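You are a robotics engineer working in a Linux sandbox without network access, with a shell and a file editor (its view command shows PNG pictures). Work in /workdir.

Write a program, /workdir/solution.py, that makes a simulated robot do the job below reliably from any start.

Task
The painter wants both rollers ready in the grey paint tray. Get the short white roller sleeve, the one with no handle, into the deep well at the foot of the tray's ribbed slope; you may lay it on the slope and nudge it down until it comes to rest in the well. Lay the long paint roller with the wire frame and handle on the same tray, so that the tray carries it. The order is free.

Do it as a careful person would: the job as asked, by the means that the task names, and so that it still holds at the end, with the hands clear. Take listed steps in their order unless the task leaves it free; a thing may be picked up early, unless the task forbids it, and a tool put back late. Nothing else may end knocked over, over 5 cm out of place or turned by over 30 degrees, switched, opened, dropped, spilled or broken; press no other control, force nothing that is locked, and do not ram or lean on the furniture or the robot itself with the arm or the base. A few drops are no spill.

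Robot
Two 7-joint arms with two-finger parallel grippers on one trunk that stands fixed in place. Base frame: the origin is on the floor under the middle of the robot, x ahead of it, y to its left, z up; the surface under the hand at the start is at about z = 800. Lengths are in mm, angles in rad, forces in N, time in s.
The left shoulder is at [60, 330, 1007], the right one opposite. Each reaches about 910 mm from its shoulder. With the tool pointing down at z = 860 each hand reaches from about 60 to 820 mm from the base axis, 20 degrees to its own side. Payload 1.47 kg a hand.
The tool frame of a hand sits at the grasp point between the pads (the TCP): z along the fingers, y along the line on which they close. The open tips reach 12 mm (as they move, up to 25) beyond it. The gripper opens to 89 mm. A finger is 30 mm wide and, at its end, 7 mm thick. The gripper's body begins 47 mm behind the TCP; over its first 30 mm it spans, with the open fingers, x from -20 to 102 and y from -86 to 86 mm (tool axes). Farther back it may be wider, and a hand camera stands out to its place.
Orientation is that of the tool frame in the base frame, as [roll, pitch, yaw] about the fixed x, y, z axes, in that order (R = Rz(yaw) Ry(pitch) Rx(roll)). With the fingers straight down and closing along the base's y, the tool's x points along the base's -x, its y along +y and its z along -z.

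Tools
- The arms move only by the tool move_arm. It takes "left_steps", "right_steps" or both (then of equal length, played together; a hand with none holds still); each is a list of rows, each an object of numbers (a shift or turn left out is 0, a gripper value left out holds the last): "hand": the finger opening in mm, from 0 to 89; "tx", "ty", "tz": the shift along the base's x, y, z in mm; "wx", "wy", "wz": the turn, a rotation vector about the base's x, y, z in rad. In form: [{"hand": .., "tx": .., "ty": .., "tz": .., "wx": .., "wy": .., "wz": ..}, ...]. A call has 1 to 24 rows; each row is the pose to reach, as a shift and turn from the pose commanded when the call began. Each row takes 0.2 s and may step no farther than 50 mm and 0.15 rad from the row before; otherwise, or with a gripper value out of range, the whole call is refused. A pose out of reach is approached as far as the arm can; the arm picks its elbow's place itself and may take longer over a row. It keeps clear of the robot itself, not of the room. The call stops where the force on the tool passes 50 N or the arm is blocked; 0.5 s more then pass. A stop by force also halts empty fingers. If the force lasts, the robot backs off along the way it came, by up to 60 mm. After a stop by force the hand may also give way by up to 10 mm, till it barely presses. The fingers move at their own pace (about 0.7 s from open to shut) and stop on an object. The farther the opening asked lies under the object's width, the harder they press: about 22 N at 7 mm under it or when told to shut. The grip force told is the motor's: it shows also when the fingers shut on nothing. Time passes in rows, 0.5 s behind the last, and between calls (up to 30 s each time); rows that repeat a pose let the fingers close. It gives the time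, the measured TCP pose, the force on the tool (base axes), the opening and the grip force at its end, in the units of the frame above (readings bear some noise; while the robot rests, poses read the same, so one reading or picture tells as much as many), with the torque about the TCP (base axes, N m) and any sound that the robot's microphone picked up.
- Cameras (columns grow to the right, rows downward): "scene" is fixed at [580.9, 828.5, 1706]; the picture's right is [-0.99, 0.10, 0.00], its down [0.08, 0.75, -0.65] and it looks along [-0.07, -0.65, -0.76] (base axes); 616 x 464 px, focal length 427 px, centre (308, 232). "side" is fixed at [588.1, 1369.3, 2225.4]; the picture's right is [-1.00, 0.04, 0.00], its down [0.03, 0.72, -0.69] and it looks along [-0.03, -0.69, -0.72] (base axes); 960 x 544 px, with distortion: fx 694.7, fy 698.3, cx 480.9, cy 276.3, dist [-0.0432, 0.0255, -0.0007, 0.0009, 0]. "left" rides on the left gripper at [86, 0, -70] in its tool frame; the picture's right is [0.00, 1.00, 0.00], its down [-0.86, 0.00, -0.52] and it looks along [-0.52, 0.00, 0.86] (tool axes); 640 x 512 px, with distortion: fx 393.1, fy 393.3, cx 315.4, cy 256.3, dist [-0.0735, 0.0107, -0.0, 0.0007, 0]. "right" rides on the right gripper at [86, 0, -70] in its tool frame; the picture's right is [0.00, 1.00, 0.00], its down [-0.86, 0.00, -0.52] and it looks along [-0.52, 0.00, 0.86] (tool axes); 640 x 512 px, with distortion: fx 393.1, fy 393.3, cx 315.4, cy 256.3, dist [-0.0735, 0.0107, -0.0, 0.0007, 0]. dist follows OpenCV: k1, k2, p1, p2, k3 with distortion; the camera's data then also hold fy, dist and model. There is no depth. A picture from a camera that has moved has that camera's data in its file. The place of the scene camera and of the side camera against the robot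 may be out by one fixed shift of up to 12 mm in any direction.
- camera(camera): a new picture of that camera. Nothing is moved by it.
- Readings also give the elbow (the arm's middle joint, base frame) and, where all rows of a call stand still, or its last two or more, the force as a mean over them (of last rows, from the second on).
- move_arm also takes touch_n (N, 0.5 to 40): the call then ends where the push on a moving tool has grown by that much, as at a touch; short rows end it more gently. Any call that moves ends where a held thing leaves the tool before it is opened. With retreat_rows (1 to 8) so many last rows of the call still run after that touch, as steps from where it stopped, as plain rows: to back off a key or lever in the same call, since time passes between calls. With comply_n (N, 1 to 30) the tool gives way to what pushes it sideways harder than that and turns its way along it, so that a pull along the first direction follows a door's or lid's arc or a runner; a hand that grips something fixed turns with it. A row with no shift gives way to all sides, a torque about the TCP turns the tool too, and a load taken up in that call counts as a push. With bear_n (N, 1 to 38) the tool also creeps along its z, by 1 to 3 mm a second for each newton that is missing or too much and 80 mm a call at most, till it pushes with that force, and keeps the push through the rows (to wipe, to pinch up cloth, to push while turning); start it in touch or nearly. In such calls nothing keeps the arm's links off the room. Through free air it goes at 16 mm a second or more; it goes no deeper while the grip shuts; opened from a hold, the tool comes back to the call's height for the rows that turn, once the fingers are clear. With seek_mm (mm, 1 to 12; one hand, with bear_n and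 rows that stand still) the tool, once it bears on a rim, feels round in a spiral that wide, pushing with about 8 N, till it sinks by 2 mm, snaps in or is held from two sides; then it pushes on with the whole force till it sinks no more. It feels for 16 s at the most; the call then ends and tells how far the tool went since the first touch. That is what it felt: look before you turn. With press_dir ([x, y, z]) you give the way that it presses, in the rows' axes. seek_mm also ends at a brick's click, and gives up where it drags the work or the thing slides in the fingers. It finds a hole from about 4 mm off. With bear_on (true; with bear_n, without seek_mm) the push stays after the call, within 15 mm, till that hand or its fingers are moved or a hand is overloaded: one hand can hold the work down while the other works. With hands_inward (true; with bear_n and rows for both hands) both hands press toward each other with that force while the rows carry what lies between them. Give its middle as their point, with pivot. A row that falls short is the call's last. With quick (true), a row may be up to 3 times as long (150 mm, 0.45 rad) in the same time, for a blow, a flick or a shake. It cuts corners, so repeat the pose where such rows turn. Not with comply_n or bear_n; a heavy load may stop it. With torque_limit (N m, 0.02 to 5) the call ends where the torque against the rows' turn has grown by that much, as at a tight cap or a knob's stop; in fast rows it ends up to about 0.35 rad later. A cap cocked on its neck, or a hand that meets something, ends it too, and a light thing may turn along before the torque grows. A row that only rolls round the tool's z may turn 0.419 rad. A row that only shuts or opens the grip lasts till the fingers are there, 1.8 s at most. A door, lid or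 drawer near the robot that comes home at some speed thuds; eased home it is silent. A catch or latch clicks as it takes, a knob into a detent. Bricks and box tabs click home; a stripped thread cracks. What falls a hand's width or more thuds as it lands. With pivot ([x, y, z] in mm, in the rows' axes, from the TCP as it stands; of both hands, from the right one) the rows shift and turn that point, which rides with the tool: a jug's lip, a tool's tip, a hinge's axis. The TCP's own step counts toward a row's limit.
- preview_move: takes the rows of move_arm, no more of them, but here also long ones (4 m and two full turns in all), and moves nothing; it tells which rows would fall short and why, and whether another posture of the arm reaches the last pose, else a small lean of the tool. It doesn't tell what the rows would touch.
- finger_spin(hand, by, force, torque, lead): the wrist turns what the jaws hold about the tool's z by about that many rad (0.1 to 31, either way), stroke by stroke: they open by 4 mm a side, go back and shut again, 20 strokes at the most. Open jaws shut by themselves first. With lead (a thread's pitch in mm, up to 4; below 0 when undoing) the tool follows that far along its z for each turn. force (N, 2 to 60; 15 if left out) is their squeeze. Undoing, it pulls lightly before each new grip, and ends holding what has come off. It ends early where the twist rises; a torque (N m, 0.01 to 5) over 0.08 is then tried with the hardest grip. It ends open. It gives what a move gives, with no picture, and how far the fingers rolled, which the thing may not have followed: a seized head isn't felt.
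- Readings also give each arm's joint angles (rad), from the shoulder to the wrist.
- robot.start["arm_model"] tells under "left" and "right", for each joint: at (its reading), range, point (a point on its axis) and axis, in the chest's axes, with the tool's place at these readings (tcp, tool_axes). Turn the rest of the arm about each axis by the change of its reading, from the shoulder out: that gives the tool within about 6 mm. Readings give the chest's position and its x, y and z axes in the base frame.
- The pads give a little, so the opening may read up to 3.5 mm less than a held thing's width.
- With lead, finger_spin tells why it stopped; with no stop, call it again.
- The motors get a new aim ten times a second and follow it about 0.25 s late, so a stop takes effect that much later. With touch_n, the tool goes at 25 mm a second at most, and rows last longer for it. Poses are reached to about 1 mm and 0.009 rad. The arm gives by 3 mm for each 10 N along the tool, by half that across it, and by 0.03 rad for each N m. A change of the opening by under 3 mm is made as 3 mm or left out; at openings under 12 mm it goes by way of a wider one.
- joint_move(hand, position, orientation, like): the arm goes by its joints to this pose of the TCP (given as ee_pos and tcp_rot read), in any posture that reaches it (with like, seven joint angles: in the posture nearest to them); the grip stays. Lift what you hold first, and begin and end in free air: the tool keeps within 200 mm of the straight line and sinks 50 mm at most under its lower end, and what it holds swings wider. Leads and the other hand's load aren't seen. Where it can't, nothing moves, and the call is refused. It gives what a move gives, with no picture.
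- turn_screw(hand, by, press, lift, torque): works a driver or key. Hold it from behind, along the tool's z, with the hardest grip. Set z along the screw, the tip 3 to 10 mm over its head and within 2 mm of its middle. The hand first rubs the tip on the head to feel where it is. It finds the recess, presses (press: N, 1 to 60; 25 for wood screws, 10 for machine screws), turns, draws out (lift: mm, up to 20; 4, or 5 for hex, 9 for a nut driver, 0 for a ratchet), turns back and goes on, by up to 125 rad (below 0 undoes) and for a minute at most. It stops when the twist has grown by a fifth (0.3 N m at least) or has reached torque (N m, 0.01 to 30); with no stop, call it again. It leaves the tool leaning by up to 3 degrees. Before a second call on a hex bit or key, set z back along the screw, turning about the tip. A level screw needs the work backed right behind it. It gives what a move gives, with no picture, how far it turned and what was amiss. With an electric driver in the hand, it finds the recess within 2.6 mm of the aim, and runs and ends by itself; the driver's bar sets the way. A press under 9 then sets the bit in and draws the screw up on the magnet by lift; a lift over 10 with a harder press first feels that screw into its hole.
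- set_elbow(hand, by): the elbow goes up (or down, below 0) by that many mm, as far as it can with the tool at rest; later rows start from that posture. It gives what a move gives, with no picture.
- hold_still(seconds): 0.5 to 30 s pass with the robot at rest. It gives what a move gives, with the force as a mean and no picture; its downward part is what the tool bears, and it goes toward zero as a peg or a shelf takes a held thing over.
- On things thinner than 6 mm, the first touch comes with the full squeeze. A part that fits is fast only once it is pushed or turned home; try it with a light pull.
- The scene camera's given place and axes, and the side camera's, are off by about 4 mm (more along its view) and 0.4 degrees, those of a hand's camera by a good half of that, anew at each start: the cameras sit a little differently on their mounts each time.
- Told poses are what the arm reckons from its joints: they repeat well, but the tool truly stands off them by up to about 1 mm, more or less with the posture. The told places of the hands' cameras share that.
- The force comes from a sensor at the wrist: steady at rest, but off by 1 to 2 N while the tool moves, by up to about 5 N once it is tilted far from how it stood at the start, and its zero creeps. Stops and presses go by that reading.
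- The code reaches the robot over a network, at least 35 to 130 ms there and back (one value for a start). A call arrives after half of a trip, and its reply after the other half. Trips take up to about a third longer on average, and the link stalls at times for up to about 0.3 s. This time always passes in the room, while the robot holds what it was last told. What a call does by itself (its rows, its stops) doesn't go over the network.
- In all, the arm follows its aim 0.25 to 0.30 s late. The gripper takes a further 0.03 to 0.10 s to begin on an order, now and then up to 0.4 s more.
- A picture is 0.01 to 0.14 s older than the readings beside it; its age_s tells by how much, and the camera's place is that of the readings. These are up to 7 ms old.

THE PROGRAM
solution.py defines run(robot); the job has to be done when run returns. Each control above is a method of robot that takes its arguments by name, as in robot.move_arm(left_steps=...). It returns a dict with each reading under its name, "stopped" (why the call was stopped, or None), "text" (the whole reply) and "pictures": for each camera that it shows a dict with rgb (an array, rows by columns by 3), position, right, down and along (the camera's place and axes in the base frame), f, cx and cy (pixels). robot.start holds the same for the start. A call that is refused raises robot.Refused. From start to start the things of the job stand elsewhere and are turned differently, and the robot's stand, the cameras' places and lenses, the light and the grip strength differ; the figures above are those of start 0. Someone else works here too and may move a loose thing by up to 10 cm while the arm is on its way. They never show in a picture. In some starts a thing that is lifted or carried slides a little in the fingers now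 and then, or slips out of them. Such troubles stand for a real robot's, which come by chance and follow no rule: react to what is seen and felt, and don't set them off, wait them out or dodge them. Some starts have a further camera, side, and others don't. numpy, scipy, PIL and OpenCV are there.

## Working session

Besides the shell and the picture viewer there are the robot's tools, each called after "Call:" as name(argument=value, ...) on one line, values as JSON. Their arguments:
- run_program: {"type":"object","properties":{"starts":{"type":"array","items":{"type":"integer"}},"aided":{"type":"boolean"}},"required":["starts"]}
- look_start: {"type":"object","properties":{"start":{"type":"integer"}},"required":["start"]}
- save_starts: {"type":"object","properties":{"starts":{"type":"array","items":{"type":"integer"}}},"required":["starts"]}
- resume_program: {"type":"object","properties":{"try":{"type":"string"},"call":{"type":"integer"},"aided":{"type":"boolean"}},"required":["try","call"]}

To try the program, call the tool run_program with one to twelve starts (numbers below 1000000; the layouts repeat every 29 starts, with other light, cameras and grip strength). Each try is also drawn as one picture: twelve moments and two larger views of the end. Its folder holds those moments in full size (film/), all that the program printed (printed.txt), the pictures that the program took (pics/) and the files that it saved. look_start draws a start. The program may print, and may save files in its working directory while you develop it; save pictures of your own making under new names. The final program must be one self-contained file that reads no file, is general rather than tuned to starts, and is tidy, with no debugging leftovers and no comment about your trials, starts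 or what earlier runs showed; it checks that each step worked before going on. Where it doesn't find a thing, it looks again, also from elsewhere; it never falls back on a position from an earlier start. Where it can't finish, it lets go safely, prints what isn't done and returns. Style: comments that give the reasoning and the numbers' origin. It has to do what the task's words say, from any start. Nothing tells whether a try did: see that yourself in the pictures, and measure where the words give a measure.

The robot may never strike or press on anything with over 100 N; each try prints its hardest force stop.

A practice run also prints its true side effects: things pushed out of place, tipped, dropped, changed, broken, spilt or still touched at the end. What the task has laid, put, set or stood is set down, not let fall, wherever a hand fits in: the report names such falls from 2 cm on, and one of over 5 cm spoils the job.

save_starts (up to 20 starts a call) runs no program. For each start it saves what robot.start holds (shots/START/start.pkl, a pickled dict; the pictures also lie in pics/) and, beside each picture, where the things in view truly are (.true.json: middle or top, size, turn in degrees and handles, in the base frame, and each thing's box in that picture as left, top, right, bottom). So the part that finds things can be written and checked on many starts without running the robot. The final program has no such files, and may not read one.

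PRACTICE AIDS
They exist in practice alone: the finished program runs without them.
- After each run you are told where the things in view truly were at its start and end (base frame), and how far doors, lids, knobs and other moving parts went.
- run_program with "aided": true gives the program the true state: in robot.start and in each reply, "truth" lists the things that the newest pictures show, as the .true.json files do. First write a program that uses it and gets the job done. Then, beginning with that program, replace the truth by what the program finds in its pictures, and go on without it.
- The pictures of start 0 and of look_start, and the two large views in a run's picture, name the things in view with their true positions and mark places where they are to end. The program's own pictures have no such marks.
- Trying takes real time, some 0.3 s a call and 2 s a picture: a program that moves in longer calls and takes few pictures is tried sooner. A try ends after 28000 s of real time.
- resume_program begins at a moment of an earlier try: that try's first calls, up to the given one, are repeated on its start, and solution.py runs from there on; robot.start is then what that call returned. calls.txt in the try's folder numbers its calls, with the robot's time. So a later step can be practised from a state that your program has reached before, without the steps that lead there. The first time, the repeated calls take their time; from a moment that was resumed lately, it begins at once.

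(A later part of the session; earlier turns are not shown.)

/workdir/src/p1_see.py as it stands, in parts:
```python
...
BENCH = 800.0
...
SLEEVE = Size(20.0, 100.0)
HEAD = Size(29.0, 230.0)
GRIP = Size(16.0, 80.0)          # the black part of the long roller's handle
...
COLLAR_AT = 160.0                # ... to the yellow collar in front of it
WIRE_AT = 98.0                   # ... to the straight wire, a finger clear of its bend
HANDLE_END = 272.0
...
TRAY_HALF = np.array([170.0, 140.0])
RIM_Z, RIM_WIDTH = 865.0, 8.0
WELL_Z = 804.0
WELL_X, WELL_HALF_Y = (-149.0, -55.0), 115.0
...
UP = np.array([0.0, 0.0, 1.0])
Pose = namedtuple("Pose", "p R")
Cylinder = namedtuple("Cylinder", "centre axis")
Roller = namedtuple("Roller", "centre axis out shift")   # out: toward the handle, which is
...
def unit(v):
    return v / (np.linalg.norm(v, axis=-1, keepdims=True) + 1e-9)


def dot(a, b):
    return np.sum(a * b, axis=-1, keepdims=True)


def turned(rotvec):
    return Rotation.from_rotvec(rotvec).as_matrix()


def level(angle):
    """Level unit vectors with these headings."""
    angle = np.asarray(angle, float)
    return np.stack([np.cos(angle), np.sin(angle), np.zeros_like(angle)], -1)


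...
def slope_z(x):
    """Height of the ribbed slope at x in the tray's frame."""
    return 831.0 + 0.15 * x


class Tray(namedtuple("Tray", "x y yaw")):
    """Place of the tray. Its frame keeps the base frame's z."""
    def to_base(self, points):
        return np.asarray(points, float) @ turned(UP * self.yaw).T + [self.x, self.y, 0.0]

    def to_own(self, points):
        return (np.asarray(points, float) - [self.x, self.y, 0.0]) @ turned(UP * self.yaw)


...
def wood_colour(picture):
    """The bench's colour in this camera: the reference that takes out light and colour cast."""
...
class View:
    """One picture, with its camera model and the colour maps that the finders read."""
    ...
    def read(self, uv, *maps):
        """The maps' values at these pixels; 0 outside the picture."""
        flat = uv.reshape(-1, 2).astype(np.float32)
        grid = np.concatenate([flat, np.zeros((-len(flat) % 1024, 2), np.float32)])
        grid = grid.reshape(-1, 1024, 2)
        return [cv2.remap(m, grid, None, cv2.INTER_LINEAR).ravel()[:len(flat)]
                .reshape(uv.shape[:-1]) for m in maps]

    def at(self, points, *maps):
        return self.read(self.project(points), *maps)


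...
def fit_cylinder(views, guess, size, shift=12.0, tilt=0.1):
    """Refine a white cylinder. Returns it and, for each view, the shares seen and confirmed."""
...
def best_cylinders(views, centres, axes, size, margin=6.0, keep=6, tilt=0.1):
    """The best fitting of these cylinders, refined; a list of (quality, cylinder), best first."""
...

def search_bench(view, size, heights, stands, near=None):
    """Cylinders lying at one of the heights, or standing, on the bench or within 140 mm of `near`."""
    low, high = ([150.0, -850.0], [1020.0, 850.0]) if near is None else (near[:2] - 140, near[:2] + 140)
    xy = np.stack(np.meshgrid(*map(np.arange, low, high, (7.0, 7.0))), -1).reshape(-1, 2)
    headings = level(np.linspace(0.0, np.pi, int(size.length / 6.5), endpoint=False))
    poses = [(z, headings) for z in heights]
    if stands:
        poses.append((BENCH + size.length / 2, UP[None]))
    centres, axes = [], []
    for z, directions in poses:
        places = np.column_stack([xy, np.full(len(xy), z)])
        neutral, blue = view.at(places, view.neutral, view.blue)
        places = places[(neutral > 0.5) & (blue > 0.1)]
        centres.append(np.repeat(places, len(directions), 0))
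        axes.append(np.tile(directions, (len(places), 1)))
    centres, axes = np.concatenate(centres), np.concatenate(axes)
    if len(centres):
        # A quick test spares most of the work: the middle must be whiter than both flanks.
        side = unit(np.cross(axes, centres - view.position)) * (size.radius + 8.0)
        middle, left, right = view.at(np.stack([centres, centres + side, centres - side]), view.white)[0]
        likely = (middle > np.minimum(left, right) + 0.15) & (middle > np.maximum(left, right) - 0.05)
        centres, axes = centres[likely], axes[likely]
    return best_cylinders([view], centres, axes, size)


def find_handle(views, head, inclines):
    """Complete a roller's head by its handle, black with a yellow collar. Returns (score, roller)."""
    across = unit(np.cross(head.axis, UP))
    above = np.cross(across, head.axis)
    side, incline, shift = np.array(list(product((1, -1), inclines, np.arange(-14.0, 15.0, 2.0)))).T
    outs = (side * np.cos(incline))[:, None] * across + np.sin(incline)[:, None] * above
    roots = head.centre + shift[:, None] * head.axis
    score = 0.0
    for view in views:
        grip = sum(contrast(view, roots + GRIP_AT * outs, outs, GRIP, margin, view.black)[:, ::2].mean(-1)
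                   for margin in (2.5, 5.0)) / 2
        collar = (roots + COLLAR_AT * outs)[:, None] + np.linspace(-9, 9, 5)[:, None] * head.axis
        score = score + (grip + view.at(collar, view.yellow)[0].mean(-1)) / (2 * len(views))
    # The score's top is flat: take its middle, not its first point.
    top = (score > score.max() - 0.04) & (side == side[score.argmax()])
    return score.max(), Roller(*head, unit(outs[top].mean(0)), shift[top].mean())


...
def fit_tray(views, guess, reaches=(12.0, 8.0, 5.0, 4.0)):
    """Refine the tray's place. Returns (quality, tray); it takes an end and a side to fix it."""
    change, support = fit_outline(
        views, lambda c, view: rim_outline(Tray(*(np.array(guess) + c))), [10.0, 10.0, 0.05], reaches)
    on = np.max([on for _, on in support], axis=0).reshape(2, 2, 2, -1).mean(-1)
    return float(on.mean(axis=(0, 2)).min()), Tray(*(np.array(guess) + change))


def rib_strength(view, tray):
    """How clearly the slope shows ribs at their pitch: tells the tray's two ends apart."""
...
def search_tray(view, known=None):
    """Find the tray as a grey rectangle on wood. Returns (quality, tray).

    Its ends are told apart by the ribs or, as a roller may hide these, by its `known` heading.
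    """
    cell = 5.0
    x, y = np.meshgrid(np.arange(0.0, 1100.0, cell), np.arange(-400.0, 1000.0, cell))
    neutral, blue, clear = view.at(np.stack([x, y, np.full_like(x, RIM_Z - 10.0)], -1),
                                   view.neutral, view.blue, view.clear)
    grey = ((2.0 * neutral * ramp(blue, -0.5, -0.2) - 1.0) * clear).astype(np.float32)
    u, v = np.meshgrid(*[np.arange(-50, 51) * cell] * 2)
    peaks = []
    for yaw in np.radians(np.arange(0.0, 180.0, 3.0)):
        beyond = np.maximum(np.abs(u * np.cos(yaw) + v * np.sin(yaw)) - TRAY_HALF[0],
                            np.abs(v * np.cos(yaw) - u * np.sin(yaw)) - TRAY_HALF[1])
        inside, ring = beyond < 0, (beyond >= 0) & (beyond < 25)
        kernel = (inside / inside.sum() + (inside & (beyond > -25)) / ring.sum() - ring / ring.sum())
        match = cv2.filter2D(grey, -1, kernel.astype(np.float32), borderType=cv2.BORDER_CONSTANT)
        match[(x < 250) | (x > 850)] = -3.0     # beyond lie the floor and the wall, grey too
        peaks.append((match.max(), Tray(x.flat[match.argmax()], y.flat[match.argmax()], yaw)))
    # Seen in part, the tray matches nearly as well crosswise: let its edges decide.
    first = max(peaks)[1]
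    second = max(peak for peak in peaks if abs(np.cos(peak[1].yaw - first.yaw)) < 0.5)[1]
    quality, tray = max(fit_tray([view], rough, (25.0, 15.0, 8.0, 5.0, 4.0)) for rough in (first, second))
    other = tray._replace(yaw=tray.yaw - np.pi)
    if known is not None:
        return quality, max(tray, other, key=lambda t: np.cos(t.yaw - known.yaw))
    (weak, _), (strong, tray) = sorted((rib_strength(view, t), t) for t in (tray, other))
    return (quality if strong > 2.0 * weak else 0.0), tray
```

```bash
cd /workdir; python3 - <<'E'
s=open('src/p1_see.py').read()
a=s.index("def search_bench"); b=s.index("def find_handle")
s=s[:a]+'''def search_bench(views, size, heights, stands, near=None):
    """Cylinders lying at one of the heights, or standing, on the bench or within 140 mm of `near`."""
    low, high = ([150.0, -850.0], [1020.0, 850.0]) if near is None else (near[:2] - 140, near[:2] + 140)
    xy = np.stack(np.meshgrid(*map(np.arange, low, high, (7.0, 7.0))), -1).reshape(-1, 2)
    headings = level(np.linspace(0.0, np.pi, int(size.length / 6.5), endpoint=False))
    poses = [(z, headings) for z in heights]
    if stands:
        poses.append((BENCH + size.length / 2, UP[None]))
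    view = views[-1]
    centres, axes = [], []
    for z, directions in poses:
        places = np.column_stack([xy, np.full(len(xy), z)])
        neutral, blue = view.at(places, view.neutral, view.blue)
        places = places[(neutral > 0.5) & (blue > 0.1)]
        centres.append(np.repeat(places, len(directions), 0))
        axes.append(np.tile(directions, (len(places), 1)))
    centres, axes = np.concatenate(centres), np.concatenate(axes)
    # A quick test spares most of the work: the middle must be whiter than the flanks.
    side = unit(np.cross(axes, centres - view.position)) * (size.radius + 8.0)
    middle, left, right = view.at(np.stack([centres, centres + side, centres - side]), view.white)[0]
    likely = (middle > np.minimum(left, right) + 0.15) & (middle > np.maximum(left, right) - 0.05)
    return best_cylinders(views, centres[likely], axes[likely], size)


'''+s[b:]
s=s.replace("np.zeros((-len(flat) % 1024, 2), np.float32)","np.zeros((1024 - len(flat) % 1024, 2), np.float32)")
a=s.index("    # Seen in part, the tray"); 
s=s[:a]+'''    # Seen in part, the tray matches nearly as well crosswise: keep both ways.
    first = max(peaks)[1]
    second = max(peak for peak in peaks if abs(np.cos(peak[1].yaw - first.yaw)) < 0.5)[1]
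    fits = [fit_tray([view], rough, (25.0, 15.0, 8.0, 5.0, 4.0)) for rough in (first, second)]
    fits += [(quality, tray._replace(yaw=tray.yaw - np.pi)) for quality, tray in fits]
    ribs = [rib_strength(view, tray) for _, tray in fits]
    if max(ribs) > 2.5 * sorted(ribs)[-2]:
        return fits[np.argmax(ribs)]
    if known is not None:
        return max(fits, key=lambda fit: np.cos(fit[1].yaw - known.yaw))
    return 0.0, first
'''
s=s.replace("Its ends are told apart by the ribs or, as a roller may hide these, by its `known` heading.","Its ends are told apart by the ribs or, where a roller hides these, by its `known` heading.")
s=s.replace("WIRE_AT = 98.0 ","WIRE_AT = 101.0")
open('src/p1_see.py','w').write(s)
E
cat > src/p2_arm.py <<'E'


# -------------------------------------------------------------------------------------- arms

DOWN = np.diag([-1.0, 1.0, -1.0])           # fingers down, closing along y
CAMERA_AT = np.array([86.0, 0.0, -70.0])    # tool frame
CAMERA_AIM = 0.40       # things this far off the tool's z show well above the fingers
OPEN = 89.0
TRAVEL_Z = 1000.0       # fingertips 25 mm over the tallest thing on the bench, the sander
STRETCH = 636.0         # shoulder to wrist is 649 mm by the arm model; keep the elbow bent


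class Mishap(Exception):
    """A step didn't work out; look again and retry."""


def tip_reach(opening):
    """How far the fingertips reach beyond the TCP: they swing on 55 mm links, from 12 to 25 mm."""
    return np.sqrt(55.0 ** 2 - (opening / 2 - 8.4) ** 2) - 29.5


def shifted(pose, shift):
    return Pose(pose.p + shift, pose.R)


def backed_off(pose, distance):
    return shifted(pose, -distance * pose.R[:, 2])


def chain(outer, inner):
    """A pose given in the frame `outer`, in that frame's parent."""
    return Pose(outer.p + outer.R @ inner.p, outer.R @ inner.R)


def inverse(pose):
    return Pose(-pose.R.T @ pose.p, pose.R.T)


def carried(pose, cylinder):
    """A cylinder given in the frame `pose`, in that frame's parent."""
    return Cylinder(pose.p + pose.R @ cylinder.centre, pose.R @ cylinder.axis)


def axes_from(x, z):
    """Axes with this x, and z as near to the given one as that allows."""
    z = unit(z - dot(z, x) * x)
    return np.column_stack([x, np.cross(z, x), z])


def lean_and_twist(R, near):
    """Split a tool orientation into a twist about the vertical (the one nearest `near`) and a lean."""
    normal = np.cross(-UP, R[:, 2])
    lean = unit(normal) * np.arctan2(np.linalg.norm(normal), -R[2, 2])
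    upright = turned(-lean) @ R @ DOWN
    twist = np.arctan2(upright[1, 0], upright[0, 0])
    return lean, near + (twist - near + np.pi) % (2 * np.pi) - np.pi


class Arm:
    """One arm with its gripper and camera."""

    def __init__(self, robot, side):
        self.robot, self.side = robot, side
        self.sign = 1.0 if side == "left" else -1.0
        self.shoulder = np.array([60.0, 330.0 * self.sign, 1007.0])
        self.reading = robot.start
        self.twist = lean_and_twist(self.pose.R, 0.0)[1]
        self.wood = wood_colour(robot.start["pictures"][side])
        self.load = None        # narrowest and widest opening that mean the thing is still held

    @property
    def pose(self):
        return Pose(np.array(self.reading[self.side + "_ee_pos"], float),
                    Rotation.from_euler("xyz", self.reading[self.side + "_tcp_rot"]).as_matrix())

    @property
    def opening(self):
        return self.reading[self.side + "_opening"]

    def heading(self, point):
        return np.arctan2(point[1] - self.shoulder[1], point[0] - self.shoulder[0])

    def easy_twist(self, point):
        """The twist with the last joint in mid-range: the camera on the side away from the shoulder."""
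        return self.sign * np.pi + self.heading(point)

    def twist_strain(self, pose):
        easy = self.easy_twist(pose.p)
        return abs(lean_and_twist(pose.R, easy)[1] - easy)

    def reaches(self, pose):
        """By the arm model the wrist is 247 mm behind the TCP and 76 mm off the tool's axis."""
        arm = pose.p - 247.0 * pose.R[:, 2] - self.shoulder
        along = arm @ pose.R[:, 2]
        return np.hypot(along, np.linalg.norm(arm - along * pose.R[:, 2]) - 76.0) < STRETCH

    def path(self, start, twist, goal, step, turn_step):
        """Poses and twists on the way to the goal, turning the way that the last joint allows."""
        lean, twist = lean_and_twist(start.R, twist)
        goal_lean, goal_twist = lean_and_twist(goal.R, twist)
        easy = self.easy_twist(goal.p)
        if abs(goal_twist - easy) > np.pi and abs(goal_twist - twist) > 0.5:
            goal_twist = lean_and_twist(goal.R, easy)[1]
        turn = np.linalg.norm(goal_lean - lean) + abs(goal_twist - twist)
        count = int(max(np.linalg.norm(goal.p - start.p) / step, turn / turn_step)) + 1
        way = []
        for share in np.arange(1, count + 1) / count:
            now = twist + share * (goal_twist - twist)
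            R = turned(lean + share * (goal_lean - lean)) @ turned(UP * now) @ DOWN
            way.append((Pose(start.p + share * (goal.p - start.p), R), now))
        return way

    def rows(self, poses):
        """The poses as shifts and turns from where the tool is; the turns run on without a jump."""
        start, rows, last = self.pose, [], np.zeros(3)
        for pose in poses:
            turn = Rotation.from_matrix(pose.R @ start.R.T).as_rotvec()
            last = min(turn, turn - 2 * np.pi * unit(turn), key=lambda w: np.linalg.norm(w - last))
            rows.append(dict(zip(("tx", "ty", "tz", "wx", "wy", "wz"),
                                 map(float, [*(pose.p - start.p), *last]))))
        return rows

    def can_follow(self, poses):
        """Ask the controller whether the arm gets through these poses from where it is."""
        way = [(self.pose, self.twist)]
        for pose in poses:
            way += self.path(*way[-1], pose, 1000.0, 1.0)
        try:
            reply = self.robot.preview_move(**{self.side + "_steps": self.rows([p for p, _ in way[1:]])})
        except self.robot.Refused:
            return False
        return "fall short" not in reply["text"]

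    def send(self, rows, **options):
        """Run rows; returns why they stopped, if they did. Notices the loss of a load."""
        try:
            self.reading = self.robot.move_arm(**{self.side + "_steps": rows}, **options)
        except self.robot.Refused as refusal:
            raise Mishap(f"a move was refused: {refusal}") from refusal
        return self.reading["stopped"]

    def check_load(self):
        if self.load and ("left the tool" in (self.reading["stopped"] or "")
                          or not self.load[0] < self.opening < self.load[1]):
            self.load = None
            raise Mishap(f"the {self.side} hand lost what it held")

    def move(self, goal, opening=None, touch=None):
        """Go to a pose. With `touch` (N) a contact ends the move; returns whether one did."""
        # Rows may step 50 mm and 0.15 rad. A load is moved more gently, a touch in short rows.
        step, turn_step = (10.0, 0.1) if touch else (30.0, 0.1) if self.load else (45.0, 0.13)
        for _ in range(8):
            way = self.path(self.pose, self.twist, goal, step, turn_step)
            part = way[:22]
            rows = self.rows([pose for pose, _ in part])
            if opening is not None:
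                rows[0]["hand"] = float(opening)
            stopped = self.send(rows, **({"touch_n": touch} if touch else {}))
            self.twist = lean_and_twist(self.pose.R, part[len(part) // 2][1])[1]
            self.check_load()
            if stopped and touch:
                return True
            if stopped:
                raise Mishap(f"the {self.side} arm was stopped: {stopped}")
            if len(part) == len(way):
                break
        miss = chain(inverse(goal), self.pose)
        if np.linalg.norm(miss.p) > 6.0 or Rotation.from_matrix(miss.R).magnitude() > 0.06:
            raise Mishap(f"the {self.side} arm fell short of its aim")
        return False

    def lifted(self, pose, height):
        """The pose raised to that height, and drawn toward the shoulder as far as reach demands."""
        pose = Pose(np.append(pose.p[:2], max(height, pose.p[2])), pose.R)
        for _ in range(40):
            if self.reaches(pose):
                break
            pose = shifted(pose, -10.0 * level(self.heading(pose.p)))
        return pose

    def route(self, goal):
        """Poses that lead to the goal over everything on the bench."""
        start = self.pose
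        small_turn = Rotation.from_matrix(goal.R @ start.R.T).magnitude() < 0.3
        if small_turn and np.linalg.norm((goal.p - start.p)[:2]) < 30.0:
            return [goal]
        rise = [self.lifted(start, TRAVEL_Z)] if start.p[2] < TRAVEL_Z - 10.0 else []
        over = [self.lifted(goal, TRAVEL_Z)] if goal.p[2] < TRAVEL_Z - 10.0 else []
        return rise + over + [goal]

    def travel(self, goal, opening=None):
        for pose in self.route(goal):
            self.move(pose, opening)

    def grip(self, narrowest, widest):
        """Shut the fingers; their opening tells whether the thing is between them."""
        self.send([{"hand": 0.0}])
        if not narrowest < self.opening < widest:
            self.release(min(widest + 15.0, OPEN))
            raise Mishap(f"the {self.side} hand didn't get hold")
        self.load = (narrowest, widest)

    def release(self, opening):
        self.load = None
        self.send([{"hand": float(opening)}])

    def view(self):
        """A picture, with the fingers and their links marked as hiding what lies behind."""
        pose, half, tip = self.pose, self.opening / 2, tip_reach(self.opening)
        finger = [(-1.0, tip + 1.0), (9.0, tip + 1.0), (-1.0, -30.0), (20.0, -25.0)]
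        links = [(0.0, -24.0), (22.0, -24.0), (-12.0, -55.0), (45.0, -55.0)]
        hidden = [np.array([(x, sign * (half + y), z) for x in (-17.0, 17.0) for y, z in part])
                  @ pose.R.T + pose.p for sign in (1, -1) for part in (finger, links)]
        return View(self.robot.camera(camera=self.side)["pictures"][self.side], self.wood, hidden)

    def viewpoint(self, target, distance, heading, slant):
        """The pose in which the camera looks at the target along `heading`, `slant` off the vertical."""
        sight = np.sin(slant) * level(heading) - np.cos(slant) * UP
        R = axes_from(np.cos(slant) * level(heading) + np.sin(slant) * UP, sight)
        R = R @ turned([0.0, CAMERA_AIM, 0.0])
        return Pose(target - distance * sight - R @ CAMERA_AT, R)

    def look(self, target, distance, sides=(-1, 1)):
        """Pictures of a place from above, as steeply as the arm reaches; two give its depth."""
        heading = self.heading(target)
        for slant in np.arange(0.0, 1.0, 0.1):
            middle = self.viewpoint(target, distance, heading, slant)
            orbits = [turned(level(heading) * 0.16 * side) for side in sides]
            poses = [Pose(target + orbit @ (middle.p - target), orbit @ middle.R) for orbit in orbits]
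            poses = [shifted(pose, UP * max(0.0, TRAVEL_Z - pose.p[2])) for pose in poses]
            if all(self.reaches(pose) for pose in poses):
                break
        else:
            raise Mishap(f"the {self.side} hand can't look there")
        views = []
        for pose in sorted(poses, key=lambda pose: np.linalg.norm(pose.p - self.pose.p)):
            self.travel(pose, OPEN)
            views.append(self.view())
        return views

    def park(self):
        """Up and on its own side, out of the other arm's way."""
        point = np.array([400.0, 350.0 * self.sign, 1150.0])
        if np.linalg.norm(self.pose.p - point) > 20.0:
            self.travel(Pose(point, turned(UP * self.easy_twist(point)) @ DOWN))
E
cat > src/p3_job.py <<'E'


# ------------------------------------------------------------------------------------ grasps

Grasp = namedtuple("Grasp", "cost pose opening widths")
HOVER = 100.0           # the last look before a grasp is taken from this far above it
SLEEVE_WIDTHS = (24.0, 44.0)    # the fleece squashes from 40 to about 32 mm
HEAD_WIDTHS = (50.0, 62.0)
WIRE_WIDTHS = (2.5, 10.0)
OFF_MIDDLE = 20.0       # the left hand takes the sleeve this far off its middle in a hand-over
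HEAD_X = 70.0           # on the slope, so that the handle's black part rests on the far rim
SLEEVE_X = -100.0       # mid-way between the well's end wall and the step
LIFT = 145.0            # the long roller is carried over the paint can, 128 mm tall
TURN_X = 560.0          # here the handle swings clear of both the wall and the robot


def crosswise_grasps(arm, point, axis, room, top, width, opening, widths):
    """Ways to take a lying rod of that width, with `room` under its axis and things up to `top` over it.

    Far places need the tool to lean: freely along the rod with the camera's side up, but only a
    little about the rod, or the lower finger would meet the ground.
    """
    corners = np.array([(x, sign * (w / 2 + 7.0), tip_reach(w))
                        for x in (-15.0, 15.0) for sign in (1, -1) for w in (width, opening)])
    for flip, pitch, roll in product((1, -1), np.arange(0.0, 0.65, 0.12), (0.0, 0.12, -0.12, 0.24, -0.24)):
        square = axes_from(flip * axis, -UP)
        local = turned([roll, 0.0, 0.0]) @ turned([0.0, pitch, 0.0])
        # Stay back until the tips clear the ground and the gripper's body clears the rod.
        back = max(4.0, ((corners @ local[2]).max() - room + 2.5) / local[2, 2],
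                   (top + 4.0 + 20.0 * np.sin(pitch)) / local[2, 2] - 47.0)
        pose = backed_off(Pose(point, square @ local), back)
        if tip_reach(width) - back > 9.0 and arm.reaches(pose) and arm.reaches(shifted(pose, UP * HOVER)):
            yield Grasp(pitch + 1.5 * abs(roll) + 0.05 * arm.twist_strain(pose) ** 2, pose, opening, widths)


def end_grasps(arm, sleeve):
    """Ways to take the standing sleeve by its top, which leaves the rest free for the other hand."""
    axis = sleeve.axis * np.sign(sleeve.axis[2])
    point = sleeve.centre + axis * (SLEEVE.length / 2 - 15.0)
    for pitch in np.arange(0.0, 0.65, 0.12):
        pose = Pose(point, axes_from(unit(np.cross(np.cross(axis, level(arm.heading(point))), axis)), -axis)
                    @ turned([0.0, pitch, 0.0]))
        if arm.reaches(pose) and arm.reaches(shifted(pose, UP * HOVER)):
            yield Grasp(pitch, pose, 74.0, SLEEVE_WIDTHS)


def stands(sleeve):
    return abs(sleeve.axis[2]) > 0.8


def sleeve_grasps(arm, sleeve):
    if stands(sleeve):
        return list(end_grasps(arm, sleeve))
    grasps = []
    for offset in (-28.0, 0.0, 28.0):
        for grasp in crosswise_grasps(arm, sleeve.centre + offset * sleeve.axis, sleeve.axis,
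                                      SLEEVE.radius, SLEEVE.radius, 32.0, 56.0, SLEEVE_WIDTHS):
            # The right hand must leave the end away from its camera free for the left hand.
            if arm.side == "left" or offset * (grasp.pose.R[:, 0] @ sleeve.axis) > 0:
                grasps.append(grasp._replace(cost=grasp.cost + abs(offset) / 200.0))
    return grasps


def roller_frame(roller):
    """Origin in the head's middle, x toward the handle, z on the upper side."""
    normal = np.cross(roller.out, roller.axis)
    return Pose(roller.centre, axes_from(roller.out, normal * np.sign(normal[2])))


def roller_goal(tray):
    """The head across the slope (on 1 mm ribs), the handle over the well and on the rim behind it."""
    z = slope_z(HEAD_X) + HEAD.radius + 1.3
    rise = (RIM_Z + GRIP.radius - z) / (HEAD_X + TRAY_HALF[0] - RIM_WIDTH / 2)
    return Pose(tray.to_base([HEAD_X, 0.0, z]), axes_from(unit(UP * rise - level(tray.yaw)), UP))


def roller_grasps(arm, roller):
    """By the head or, where that is too far, by the wire near the centre of mass (60 mm from the head).

    By its handle the roller would swivel down between the pads.
    """
    grasps = list(crosswise_grasps(arm, roller.centre, roller.axis, HEAD.radius, HEAD.radius,
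                                   2 * HEAD.radius, 80.0, HEAD_WIDTHS))
    wire = roller.centre + roller.shift * roller.axis + WIRE_AT * roller.out
    grasps += [grasp._replace(cost=grasp.cost + 1.0)
               for grasp in crosswise_grasps(arm, wire, roller.out, 22.0, 15.0, 6.0, 36.0, WIRE_WIDTHS)]
    return grasps


def roller_way(grasp_pose, roller, tray):
    """Tool poses that lift the roller, turn it in free space and bring it over its place."""
    in_hand = chain(inverse(roller_frame(roller)), grasp_pose)
    goal = roller_goal(tray)
    height = max(BENCH + HEAD.radius + LIFT, roller.centre[2] + HOVER)
    lifted = Pose(np.append(roller.centre[:2], height), roller_frame(roller).R)
    middle = np.array([TURN_X, np.clip(tray.y, 250.0, 400.0), height])
    # The handle comes in lengthwise over the tray, so it stays off what stands around it.
    over = Pose(np.append((goal.p + 50.0 * level(tray.yaw))[:2], height), goal.R)
    frames = [lifted, Pose(middle, lifted.R), Pose(middle, goal.R), over, shifted(goal, UP * 50.0)]
    if lifted.R[:, 0] @ goal.R[:, 0] > 0.94:
        del frames[1:3]
    return [chain(frame, in_hand) for frame in frames]


def in_well(sleeve, tray):
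    x, y, z = tray.to_own(sleeve.centre)
    rest = WELL_Z + (SLEEVE.length / 2 if stands(sleeve) else SLEEVE.radius)
    return WELL_X[0] < x < WELL_X[1] - 8.0 and abs(y) < WELL_HALF_Y and z < rest + 10.0


def on_tray(roller, tray):
    """Head on the slope between the side walls, handle long enough to rest on the rim."""
    x, y, z = tray.to_own(roller.centre)
    end = tray.to_own(roller.centre + HANDLE_END * roller.out)
    return (0.0 < x < 125.0 and abs(y) < 25.0 and z < slope_z(x) + HEAD.radius + 12.0
            and end[0] < -TRAY_HALF[0] and abs(end[1]) < 90.0)


# --------------------------------------------------------------------------------------- job

# Places to look at, the likeliest first; together the pictures cover the bench.
SLEEVE_SPOTS = [(680, -400), (620, -80), (430, 350), (750, 300), (400, -250), (620, -620), (620, 580)]
ROLLER_SPOTS = [(770, 290), (480, 350), (650, 30), (680, 520)]
TRAY_SPOTS = [(420, 340), (480, 180), (480, 500), (620, 340)]
SURE = 0.7              # share of a cylinder's outline that must lie on edges in the pictures
SURE_TRAY = 0.45        # the rim's inner edge shows in some lights only


class Job:
    def __init__(self, robot):
        self.left, self.right = Arm(robot, "left"), Arm(robot, "right")
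        self.tray = None
        self.last_sleeve = self.last_roller = None      # where each was last seen or held

    def arm_for(self, place):
        """The arm on that side of the bench, with the other one out of its way."""
        arm, other = (self.left, self.right) if place[1] > 0.0 else (self.right, self.left)
        self.make_room(other, place)
        return arm

    @staticmethod
    def make_room(arm, place):
        if arm.sign * (arm.pose.p[1] - place[1]) < 450.0 or arm.pose.p[2] < TRAVEL_Z:
            arm.park()

    # ---- finding

    def find_tray(self):
        spots = ([self.tray[:2]] if self.tray else []) + TRAY_SPOTS
        for spot in spots:
            for _ in range(2):
                place = np.array([*spot, RIM_Z], float)
                self.make_room(self.right, place)
                view, = self.left.look(place, 480.0, sides=(0,))
                quality, tray = search_tray(view, self.tray)
                if quality > SURE_TRAY and np.linalg.norm(place[:2] - tray[:2]) < 120.0:
                    self.tray = tray
                    return
                spot = tray[:2]     # seen in part at best: look again from right over it
        raise Mishap("the tray wasn't found")

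    def find_cylinder(self, spots, size, heights, may_stand, close_up):
        """Survey the spots; each likely find is checked by two more pictures from closer up."""
        for spot in spots:
            place = np.array([*spot[:2], BENCH + 30.0], float)
            place[:2] = np.clip(place[:2], [330.0, -650.0], [850.0, 620.0])
            try:
                views = self.arm_for(place).look(place, 440.0)
                for quality, rough in search_bench(views, size, heights, may_stand)[:2]:
                    if quality > 0.45:
                        views = self.arm_for(rough.centre).look(rough.centre, close_up)
                        found = search_bench(views, size, heights, may_stand, rough.centre)
                        if found and found[0][0] > SURE:
                            yield found[0][1], views
            except Mishap as mishap:
                print(mishap)

    def find_sleeve(self):
        spots = ([] if self.last_sleeve is None else [self.last_sleeve]) + SLEEVE_SPOTS
        for sleeve, views in self.find_cylinder(spots, SLEEVE, (822.0, 842.0, 864.0), True, 280.0):
            self.last_sleeve = sleeve.centre
            return sleeve, views
        raise Mishap("the sleeve wasn't found")

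    def find_roller(self):
        spots = ([] if self.last_roller is None else [self.last_roller]) + ROLLER_SPOTS
        for head, views in self.find_cylinder(spots, HEAD, (829.0, 850.0, 872.0, 894.0), False, 400.0):
            score, roller = find_handle(views, head, np.arange(-0.4, 0.7, 0.015))
            if score > 0.45:
                self.last_roller = roller.centre
                return roller, views
        raise Mishap("the long roller wasn't found")

    def observe(self):
        """While the left hand holds something over the tray, the right hand looks from the side.

        The tray may have been moved since it was last seen. Returns the picture.
        """
        hand = self.left.pose
        target = self.tray.to_base([0.0, 0.0, RIM_Z + 15.0])
        poses = [self.right.viewpoint(target, 580.0, heading, 0.9) for heading in np.arange(1.2, 2.3, 0.2)]
        wrist = backed_off(hand, 220.0).p
        poses = [pose for pose in poses if self.right.reaches(pose)]
        # Furthest from the left wrist and forearm first: there they hide least.
        poses.sort(key=lambda pose: -np.linalg.norm(pose.p - wrist) - 0.3 * pose.p[0])
        for pose in poses[::2]:
            self.right.travel(pose, OPEN)
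            view = self.right.view()
            quality, tray = fit_tray([view], self.tray)
            if quality > SURE_TRAY and np.linalg.norm(np.subtract(tray, self.tray)[:2]) < 10.0:
                return view     # it stands where the better view from above has put it
            quality, tray = search_tray(view, self.tray)
            if quality > SURE_TRAY:
                self.tray = tray
                return view
        raise Mishap("the tray can't be seen under the left hand")

    # ---- taking hold

    @staticmethod
    def choose(arm, grasps, onward=lambda grasp: []):
        """The cheapest grasp for which the arm gets through the whole way."""
        for grasp in sorted(grasps, key=lambda grasp: grasp.cost)[:12]:
            way = arm.route(shifted(grasp.pose, UP * HOVER)) + [grasp.pose] + onward(grasp)
            if all(arm.reaches(pose) for pose in way[-len(onward(grasp)) - 1:]) and arm.can_follow(way):
                return grasp
        raise Mishap(f"the {arm.side} hand has no way to take it")

    @staticmethod
    def take(arm, grasp, cylinder, size, views):
        """Look from just above whether the thing is still there, then take it where it is now seen."""
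        arm.travel(shifted(grasp.pose, UP * HOVER), grasp.opening)
        fitted, shares = fit_cylinder(views + [arm.view()], cylinder, size, shift=5.0, tilt=0.04)
        shift = fitted.centre - cylinder.centre
        if shares[-1][1] < 0.55 or np.linalg.norm(shift) > 10.0:
            raise Mishap("it has been moved")
        pose = shifted(grasp.pose, shift)
        arm.move(shifted(pose, UP * 60.0))
        if arm.move(pose, touch=5.0) and arm.pose.p[2] > pose.p[2] + 5.0:
            raise Mishap("the fingers met something on their way down")
        arm.grip(*grasp.widths)
        # The pads have centred it between them.
        held = carried(inverse(arm.pose), fitted)
        return carried(arm.pose, Cylinder(held.centre * [1, 0, 1], unit(held.axis * [1, 0, 1]))) \
            if grasp.widths != WIRE_WIDTHS else fitted

    # ---- the sleeve

    @staticmethod
    def sleeve_in_hand(arm, held):
        """The sleeve in the tool's frame as the hand's camera sees it: it may have slid."""
        across = np.cross([0.0, 1.0, 0.0], held.axis)
        along, aside, turn = np.array(list(product(np.arange(-30.0, 31.0, 3.0), np.arange(-15.0, 16.0, 3.0),
                                                   np.arange(-0.6, 0.61, 0.06)))).T[:, :, None]
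        axes = np.cos(turn) * held.axis + np.sin(turn) * across
        centres = (held.centre @ held.axis + along) * axes + (held.centre @ across + aside) * across
        pose = arm.pose
        found = best_cylinders([arm.view()], centres @ pose.R.T + pose.p, axes @ pose.R.T, SLEEVE,
                               margin=3.0, keep=1)
        if not found or found[0][0] < 0.5:
            return held
        seen = carried(inverse(pose), found[0][1])
        return Cylinder(seen.centre * [1, 0, 1], unit(seen.axis * [1, 0, 1]) * np.sign(seen.axis @ held.axis))

    def hand_over(self, held):
        """Pass the sleeve from the right hand to the left; returns it in the left tool's frame."""
        right, left = self.right, self.left
        held = held._replace(axis=held.axis * np.sign(held.axis @ held.centre))    # toward the free end
        # The hands meet at right angles, each leaning 45 degrees from its own side.
        down_left, down_right = unit(np.array([0.0, 1.0, -1.0])), unit(np.array([0.0, -1.0, -1.0]))
        if abs(held.axis[2]) > 0.7:
            wanted = axes_from(down_left, level(0.0))
        else:
            wanted = axes_from(level(0.0), np.cross(down_left, -level(0.0)))
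        R = wanted @ axes_from(held.axis, np.array([0.0, 1.0, 0.0])).T
        centre = np.array([540.0, -60.0, 965.0])
        self.make_room(left, centre + [0.0, -100.0, 0.0])
        right.move(Pose(centre - R @ held.centre, R))
        self.last_sleeve = centre

        def left_pose(sleeve):
            return backed_off(Pose(sleeve.centre + OFF_MIDDLE * sleeve.axis,
                                   axes_from(sleeve.axis, down_right)), 7.0)

        left.travel(backed_off(left_pose(carried(right.pose, held)), 110.0), 70.0)
        right.send([{}])
        right.check_load()
        sleeve = carried(right.pose, self.sleeve_in_hand(right, held))
        pose = left_pose(sleeve)
        left.move(backed_off(pose, 55.0))
        if left.move(pose, touch=5.0):
            left.move(backed_off(pose, 110.0))
            raise Mishap("the left fingers met something in the hand-over")
        try:
            left.grip(*SLEEVE_WIDTHS)
        except Mishap:
            left.move(backed_off(pose, 110.0))
            raise
        right.release(58.0)
        right.move(backed_off(right.pose, 90.0))
        return carried(inverse(left.pose), sleeve)

    def well_pose(self, held):
        """The left tool's pose with the sleeve on the well's floor, beside where the handle will pass."""
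        upright = abs(held.axis[2]) > 0.8
        # The sleeve is to lie level, but the gripper's body has room over the rim for little lean.
        pitch = 0.0 if upright else np.clip(np.arctan(held.axis[2] / held.axis[0]), -0.05, 0.25)
        poses = []
        for way, y in product((1.0, -1.0), (45.0, -45.0)):
            R = axes_from(way * level(self.tray.yaw + np.pi / 2), -UP) @ turned([0.0, pitch, 0.0])
            steep = min(abs((R @ held.axis)[2]), 1.0)
            rest = SLEEVE.length / 2 * steep + SLEEVE.radius * np.sqrt(1.0 - steep ** 2)
            # The camera stays over the tray, away from what stands around it.
            if way * y < 0:
                poses.append(Pose(self.tray.to_base([SLEEVE_X, y, WELL_Z + rest]) - R @ held.centre, R))
        return min(poses, key=self.left.twist_strain)

    def lay_sleeve(self, held):
        left = self.left
        left.move(left.lifted(left.pose, 965.0))
        left.move(left.lifted(self.well_pose(held), 965.0))
        self.last_sleeve = left.pose.p
        self.observe()
        pose = self.well_pose(self.sleeve_in_hand(left, held))
        left.move(left.lifted(pose, 950.0))
        left.move(shifted(pose, UP * 70.0))
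        self.set_down(pose, 3.0, 52.0)

    def set_down(self, pose, force, opening):
        """Lower the left hand's load until the tray bears it, let go and draw away."""
        left = self.left
        left.move(shifted(pose, UP * -6.0), touch=force)
        if left.pose.p[2] > pose.p[2] + 15.0:
            raise Mishap("it met something above its place")
        left.release(opening)
        left.move(backed_off(left.pose, 60.0))

    def move_sleeve(self, sleeve, views):
        # Straight by the left hand where that leans little; else by way of the right hand.
        by_left = sleeve_grasps(self.left, sleeve)
        by_right = sleeve_grasps(self.right, sleeve)
        easy = not stands(sleeve) and any(grasp.pose.R[2, 2] < -0.95 for grasp in by_left)
        arm, other, grasps = ((self.left, self.right, by_left) if easy or not by_right
                              else (self.right, self.left, by_right))
        self.make_room(other, sleeve.centre)
        grasp = self.choose(arm, grasps)
        sleeve = self.take(arm, grasp, sleeve, SLEEVE, views)
        held = carried(inverse(arm.pose), sleeve)
        arm.move(shifted(arm.pose, UP * HOVER))
        if arm is self.right:
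            held = self.hand_over(held)
        self.lay_sleeve(held)

    # ---- the long roller

    def roller_in_hand(self, view, held):
        """The held roller as the right hand's camera sees it, in the left tool's frame."""
        tool = self.left.pose
        frame = chain(tool, held)
        head, shares = fit_cylinder([view], Cylinder(frame.p, frame.R[:, 1]), HEAD, shift=8.0, tilt=0.06)
        print("in hand", shares, chain(inverse(frame), Pose(head.centre, frame.R)).p, head.axis @ frame.R)
        return held

    def move_roller(self, roller, views):
        left = self.left
        self.make_room(self.right, roller.centre)
        grasps = roller_grasps(left, roller)
        grasps = [grasp._replace(cost=grasp.cost + 0.05 * left.twist_strain(
            roller_way(grasp.pose, roller, self.tray)[-1]) ** 2) for grasp in grasps]
        grasp = self.choose(left, grasps, lambda grasp: roller_way(grasp.pose, roller, self.tray))
        head = self.take(left, grasp, Cylinder(roller.centre, roller.axis), HEAD, views)
        roller = Roller(*head, unit(roller.out - dot(roller.out, head.axis) * head.axis), roller.shift)
        held = chain(inverse(left.pose), roller_frame(roller))
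        for pose in roller_way(left.pose, roller, self.tray)[:-1]:
            left.move(pose)
        held = self.roller_in_hand(self.observe(), held)
        pose = chain(roller_goal(self.tray), inverse(held))
        left.move(shifted(pose, UP * 50.0))
        self.set_down(pose, 4.0, left.opening + 16.0)

    # ---- the whole

    def recover(self):
        """After a mishap: set down what is still held and bring both hands up, open."""
        for arm in (self.left, self.right):
            try:
                if arm.load:
                    arm.move(Pose(np.append(arm.pose.p[:2], BENCH + 25.0), arm.pose.R), touch=4.0)
                    arm.release(min(arm.opening + 20.0, OPEN))
                arm.move(arm.lifted(arm.pose, TRAVEL_Z))
            except Mishap as mishap:
                print(mishap)

    def work(self):
        """Look, do what is left to do, and look again. Returns what isn't done."""
        undone = ["the sleeve isn't in the well", "the long roller isn't on the tray"]
        for _ in range(14):
            try:
                sleeve, views = self.find_sleeve()
                if self.tray is None or sleeve.centre[1] > 0.0:
                    self.find_tray()
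                if not in_well(sleeve, self.tray):
                    self.move_sleeve(sleeve, views)
                    continue
                roller, views = self.find_roller()
                if on_tray(roller, self.tray):
                    return []
                self.move_roller(roller, views)
            except Mishap as mishap:
                print(mishap)
                for arm in (self.left, self.right):
                    if arm.pose.p[2] < 1000:
                        self.last_roller = self.last_roller
                self.recover()
        return undone


def run(robot):
    job = Job(robot)
    undone = job.work()
    job.right.park()
    job.left.park()
    print("Not done: " + "; ".join(undone) if undone else "Both rollers are in the tray.")
E
cat > dev/wrap.py <<'E'


# ======== practice wrapper (not part of the final program)
import pickle as _pk, time as _tm
_run = run
_LOG = []
_ST = {'truth': None, 't': 0}
def _tr():
    out = []
    for t in _ST['truth'] or []:
        if 'centre' in t and t['name'] in ('roller sleeve', 'paint roller', 'paint tray'):
            out.append(f"{t['name'].split()[-1]}{[int(c) for c in t['centre']]}y{t['yaw']:.0f}t{t['tilt']}")
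    return ' '.join(out)
def _f(x):
    if isinstance(x, Tray): return f'Tray({x.x:.1f},{x.y:.1f},{np.degrees(x.yaw):.1f})'
    if isinstance(x, np.ndarray): return str(np.round(x, 1 if np.abs(x).max() > 1.5 else 2).tolist()) if x.ndim == 1 else 'z' + _f(x[:, 2]) + 'x' + _f(x[:, 0])
    if isinstance(x, View): return f'V{x.n}'
    if isinstance(x, (tuple, list)): return '(' + ','.join(_f(y) for y in x) + ')'
    if isinstance(x, (float, np.floating)): return f'{x:.2f}'
    return str(x)
class _Proxy:
    def __init__(s, r): s.r = r; s.start = r.start; s.Refused = r.Refused; s.n = 0
    def __getattr__(s, name):
        def call(**k):
            o = getattr(s.r, name)(**k); s.n += 1
            if 't' in o: _ST['t'] = o['t']
            if name == 'camera':
                _ST['truth'] = o.get('truth'); _ST['n'] = s.n
            if name == 'preview_move' and 'fall short' in o['text']: print('   preview:', o['text'][:200])
            if o.get('stopped'): print(f"   [{s.n}] t={_ST['t']} STOP", o['stopped'][:75], o.get('left_ee_pos'), o.get('right_ee_pos'), o.get('left_opening'), o.get('right_opening'))
            if name == 'move_arm' and any('sound' in kk or 'hear' in kk for kk in o): print('   SOUND', [(kk, o[kk]) for kk in o if 'sound' in kk or 'hear' in kk])
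            return o
        return call
_vinit = View.__init__
def _vi(self, picture, wood, hidden=()):
    _vinit(self, picture, wood, hidden); self.n = len(_LOG)
    p = dict(picture); p['rgb'] = cv2.imencode('.png', p['rgb'])[1]
    _LOG.append(dict(pic=p, wood=wood, hidden=hidden, truth=_ST['truth'], call=_ST.get('n'), t=_ST['t']))
    if _tr() != _ST.get('shown'): print(f'   V{self.n} [{_ST.get("n")}] t={_ST["t"]} truth', _tr()); _ST['shown'] = _tr()
View.__init__ = _vi
def _spy(name, fmt, holder=None):
    f = globals()[name] if holder is None else holder.__dict__[name]
    static = isinstance(f, staticmethod); g = f.__func__ if static else f
    def w(*a, **k):
        t0 = _tm.time(); r = g(*a, **k); print(f'  {name}', fmt(a, r), f'{_tm.time()-t0:.1f}s'); return r
    if holder is None: globals()[name] = w
    else: setattr(holder, name, staticmethod(w) if static else w)
_spy('search_bench', lambda a, r: _f(a[0]) + ' ' + _f(r[:1]) + ' next ' + _f([(q, c.centre.round()) for q, c in r[1:3]]))
_spy('search_tray', lambda a, r: _f(a[0]) + _f(r))
_spy('find_handle', lambda a, r: _f(r))
_spy('choose', lambda a, r: a[0].side + _f(r), Job)
_spy('take', lambda a, r: _f(r) + f' open {a[0].opening}', Job)
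_spy('sleeve_in_hand', lambda a, r: a[0].side + _f(a[1]) + '->' + _f(r), Job)
_spy('observe', lambda a, r: _f(r) + _f(fit_tray([r], a[0].tray)) + _f(a[0].tray), Job)
_spy('set_down', lambda a, r: _f(a[1]), Job)
def run(robot):
    try: _run(_Proxy(robot))
    finally: _pk.dump(_LOG, open('log.pkl', 'wb'))
E
cat > build.sh <<'E'
#!/bin/sh
cd /workdir
cat src/p1_see.py src/p2_arm.py src/p3_job.py > src/sol.py
if [ "$1" = final ]; then cp src/sol.py solution.py; else cat src/sol.py dev/wrap.py $1 > solution.py; fi
python3 -c "import ast;ast.parse(open('solution.py').read())"
E
chmod +x build.sh; ./build.sh
```

```text
(no output)
```

Call:
run_program(starts=[1], aided=true)

```text
start 1: the program crashed; ended at 164 s after 158 calls; force stops 0; side effects: none; picture: runs/006_start1/film.png
truly, at the start (base frame, mm): roller sleeve middle [683.0, -295.0, 850.0], turned -13.0 degrees; paint tray top [424.0, 534.0, 804.0], turned -87.0 degrees; paint roller middle [784.0, 341.0, 829.0], turned -94.0 degrees; paint tray middle [430.0, 429.0, 832.0], turned -87.0 degrees; paint brush middle [388.0, 58.0, 806.0], turned -85.0 degrees; dusting brush middle [388.0, -20.0, 806.0], turned -94.0 degrees; primer pot middle [590.0, 149.0, 840.0], turned -90.0 degrees; shelf board middle [490.0, -161.0, 809.0], turned -88.0 degrees; paint can middle [580.0, 690.0, 864.0], turned -90.0 degrees
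truly, at the end (base frame, mm): roller sleeve middle [683.0, -295.0, 850.0], turned -13.0 degrees; paint tray top [424.0, 534.0, 804.0], turned -87.0 degrees; paint roller middle [784.0, 341.0, 829.0], turned -94.0 degrees; paint tray middle [430.0, 429.0, 832.0], turned -87.0 degrees; battery pack middle [430.0, -430.0, 926.0], turned -82.0 degrees; palm sander middle [430.0, -430.0, 851.0], turned -82.0 degrees; shelf board middle [490.0, -161.0, 809.0], turned -88.0 degrees; sealant gun middle [435.0, -658.0, 817.0], turned 90.0 degrees
truly, parts that move: sander switch turns from -9 (shut) to 9 (open) degrees: -9 at the start, -9 to -9 on the way, -9 at the end; palm sander pack lock turns from 0 (shut) to 90 (open) degrees: 0 at the start, 0 to 0 on the way, 0 at the end
) ((0.95,([682.3, -292.3, 847.0],[-0.0, 0.0, 1.0]))) next ((0.52,[839.0, -109.0, 854.0]),(0.43,[872.0, -97.0, 828.0])) 0.7s
  search_bench (V38,V39) ((0.94,([682.2, -292.5, 846.9],[-0.0, 0.0, 1.0]))) next ((0.23,[814.0, -335.0, 821.0]),(0.20,[808.0, -289.0, 816.0])) 0.3s
the left arm fell short of its aim
  search_bench (V40,V41) ((0.97,([682.5, -293.0, 844.9],[-0.0, 0.0, 1.0]))) next ((0.53,[842.0, -108.0, 852.0]),(0.42,[860.0, -60.0, 871.0])) 0.9s
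  search_bench (V42,V43) ((0.95,([681.9, -292.4, 846.6],[-0.0, 0.0, 1.0]))) next ((0.21,[816.0, -334.0, 820.0]),(0.18,[801.0, -334.0, 826.0])) 0.4s
the left arm fell short of its aim
  search_bench (V44,V45) ((0.96,([682.5, -292.6, 847.0],[-0.0, 0.0, 1.0]))) next ((0.52,[840.0, -108.0, 856.0]),(0.50,[877.0, -87.0, 800.0])) 0.9s
  search_bench (V46,V47) ((0.96,([682.1, -292.4, 845.8],[-0.0, 0.0, 1.0]))) next ((0.26,[820.0, -334.0, 810.0]),(0.17,[808.0, -280.0, 837.0])) 0.2s
the left arm fell short of its aim
  search_bench (V48,V49) ((0.95,([682.4, -292.7, 846.2],[-0.0, 0.0, 1.0]))) next ((0.51,[842.0, -107.0, 841.0]),(0.42,[859.0, -60.0, 872.0])) 1.0s
  search_bench (V50,V51) ((0.95,([682.1, -292.4, 846.7],[-0.0, 0.0, 1.0]))) next ((0.24,[800.0, -335.0, 828.0]),(0.23,[814.0, -335.0, 811.0])) 0.4s
the left arm fell short of its aim
  search_bench (V52,V53) ((0.94,([682.4, -292.2, 848.2],[-0.0, 0.0, 1.0]))) next ((0.52,[840.0, -108.0, 847.0]),(0.45,[827.0, -97.0, 871.0])) 0.9s
  search_bench (V54,V55) ((0.97,([682.0, -292.0, 845.2],[-0.0, 0.0, 1.0]))) next ((0.23,[813.0, -334.0, 814.0]),(0.22,[802.0, -335.0, 823.0])) 0.4s
the left arm fell short of its aim
Traceback (most recent call last):
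  File "solution.py", line 1123, in run
    try: _run(_Proxy(robot))
         ~~~~^^^^^^^^^^^^^^^
  File "solution.py", line 1065, in run
    job.left.park()
    ~~~~~~~~~~~~~^^
  File "solution.py", line 643, in park
    self.travel(Pose(point, turned(UP * self.easy_twist(point)) @ DOWN))
    ~~~~~~~~~~~^^^^^^^^^^^^^^^^^^^^^^^^^^^^^^^^^^^^^^^^^^^^^^^^^^^^^^^^^
  File "solution.py", line 591, in travel
    self.move(pose, opening)
    ~~~~~~~~~^^^^^^^^^^^^^^^
  File "solution.py", line 567, in move
    raise Mishap(f"the {self.side} arm fell short of its aim")
<run_path>.Mishap: the left arm fell short of its aim
```

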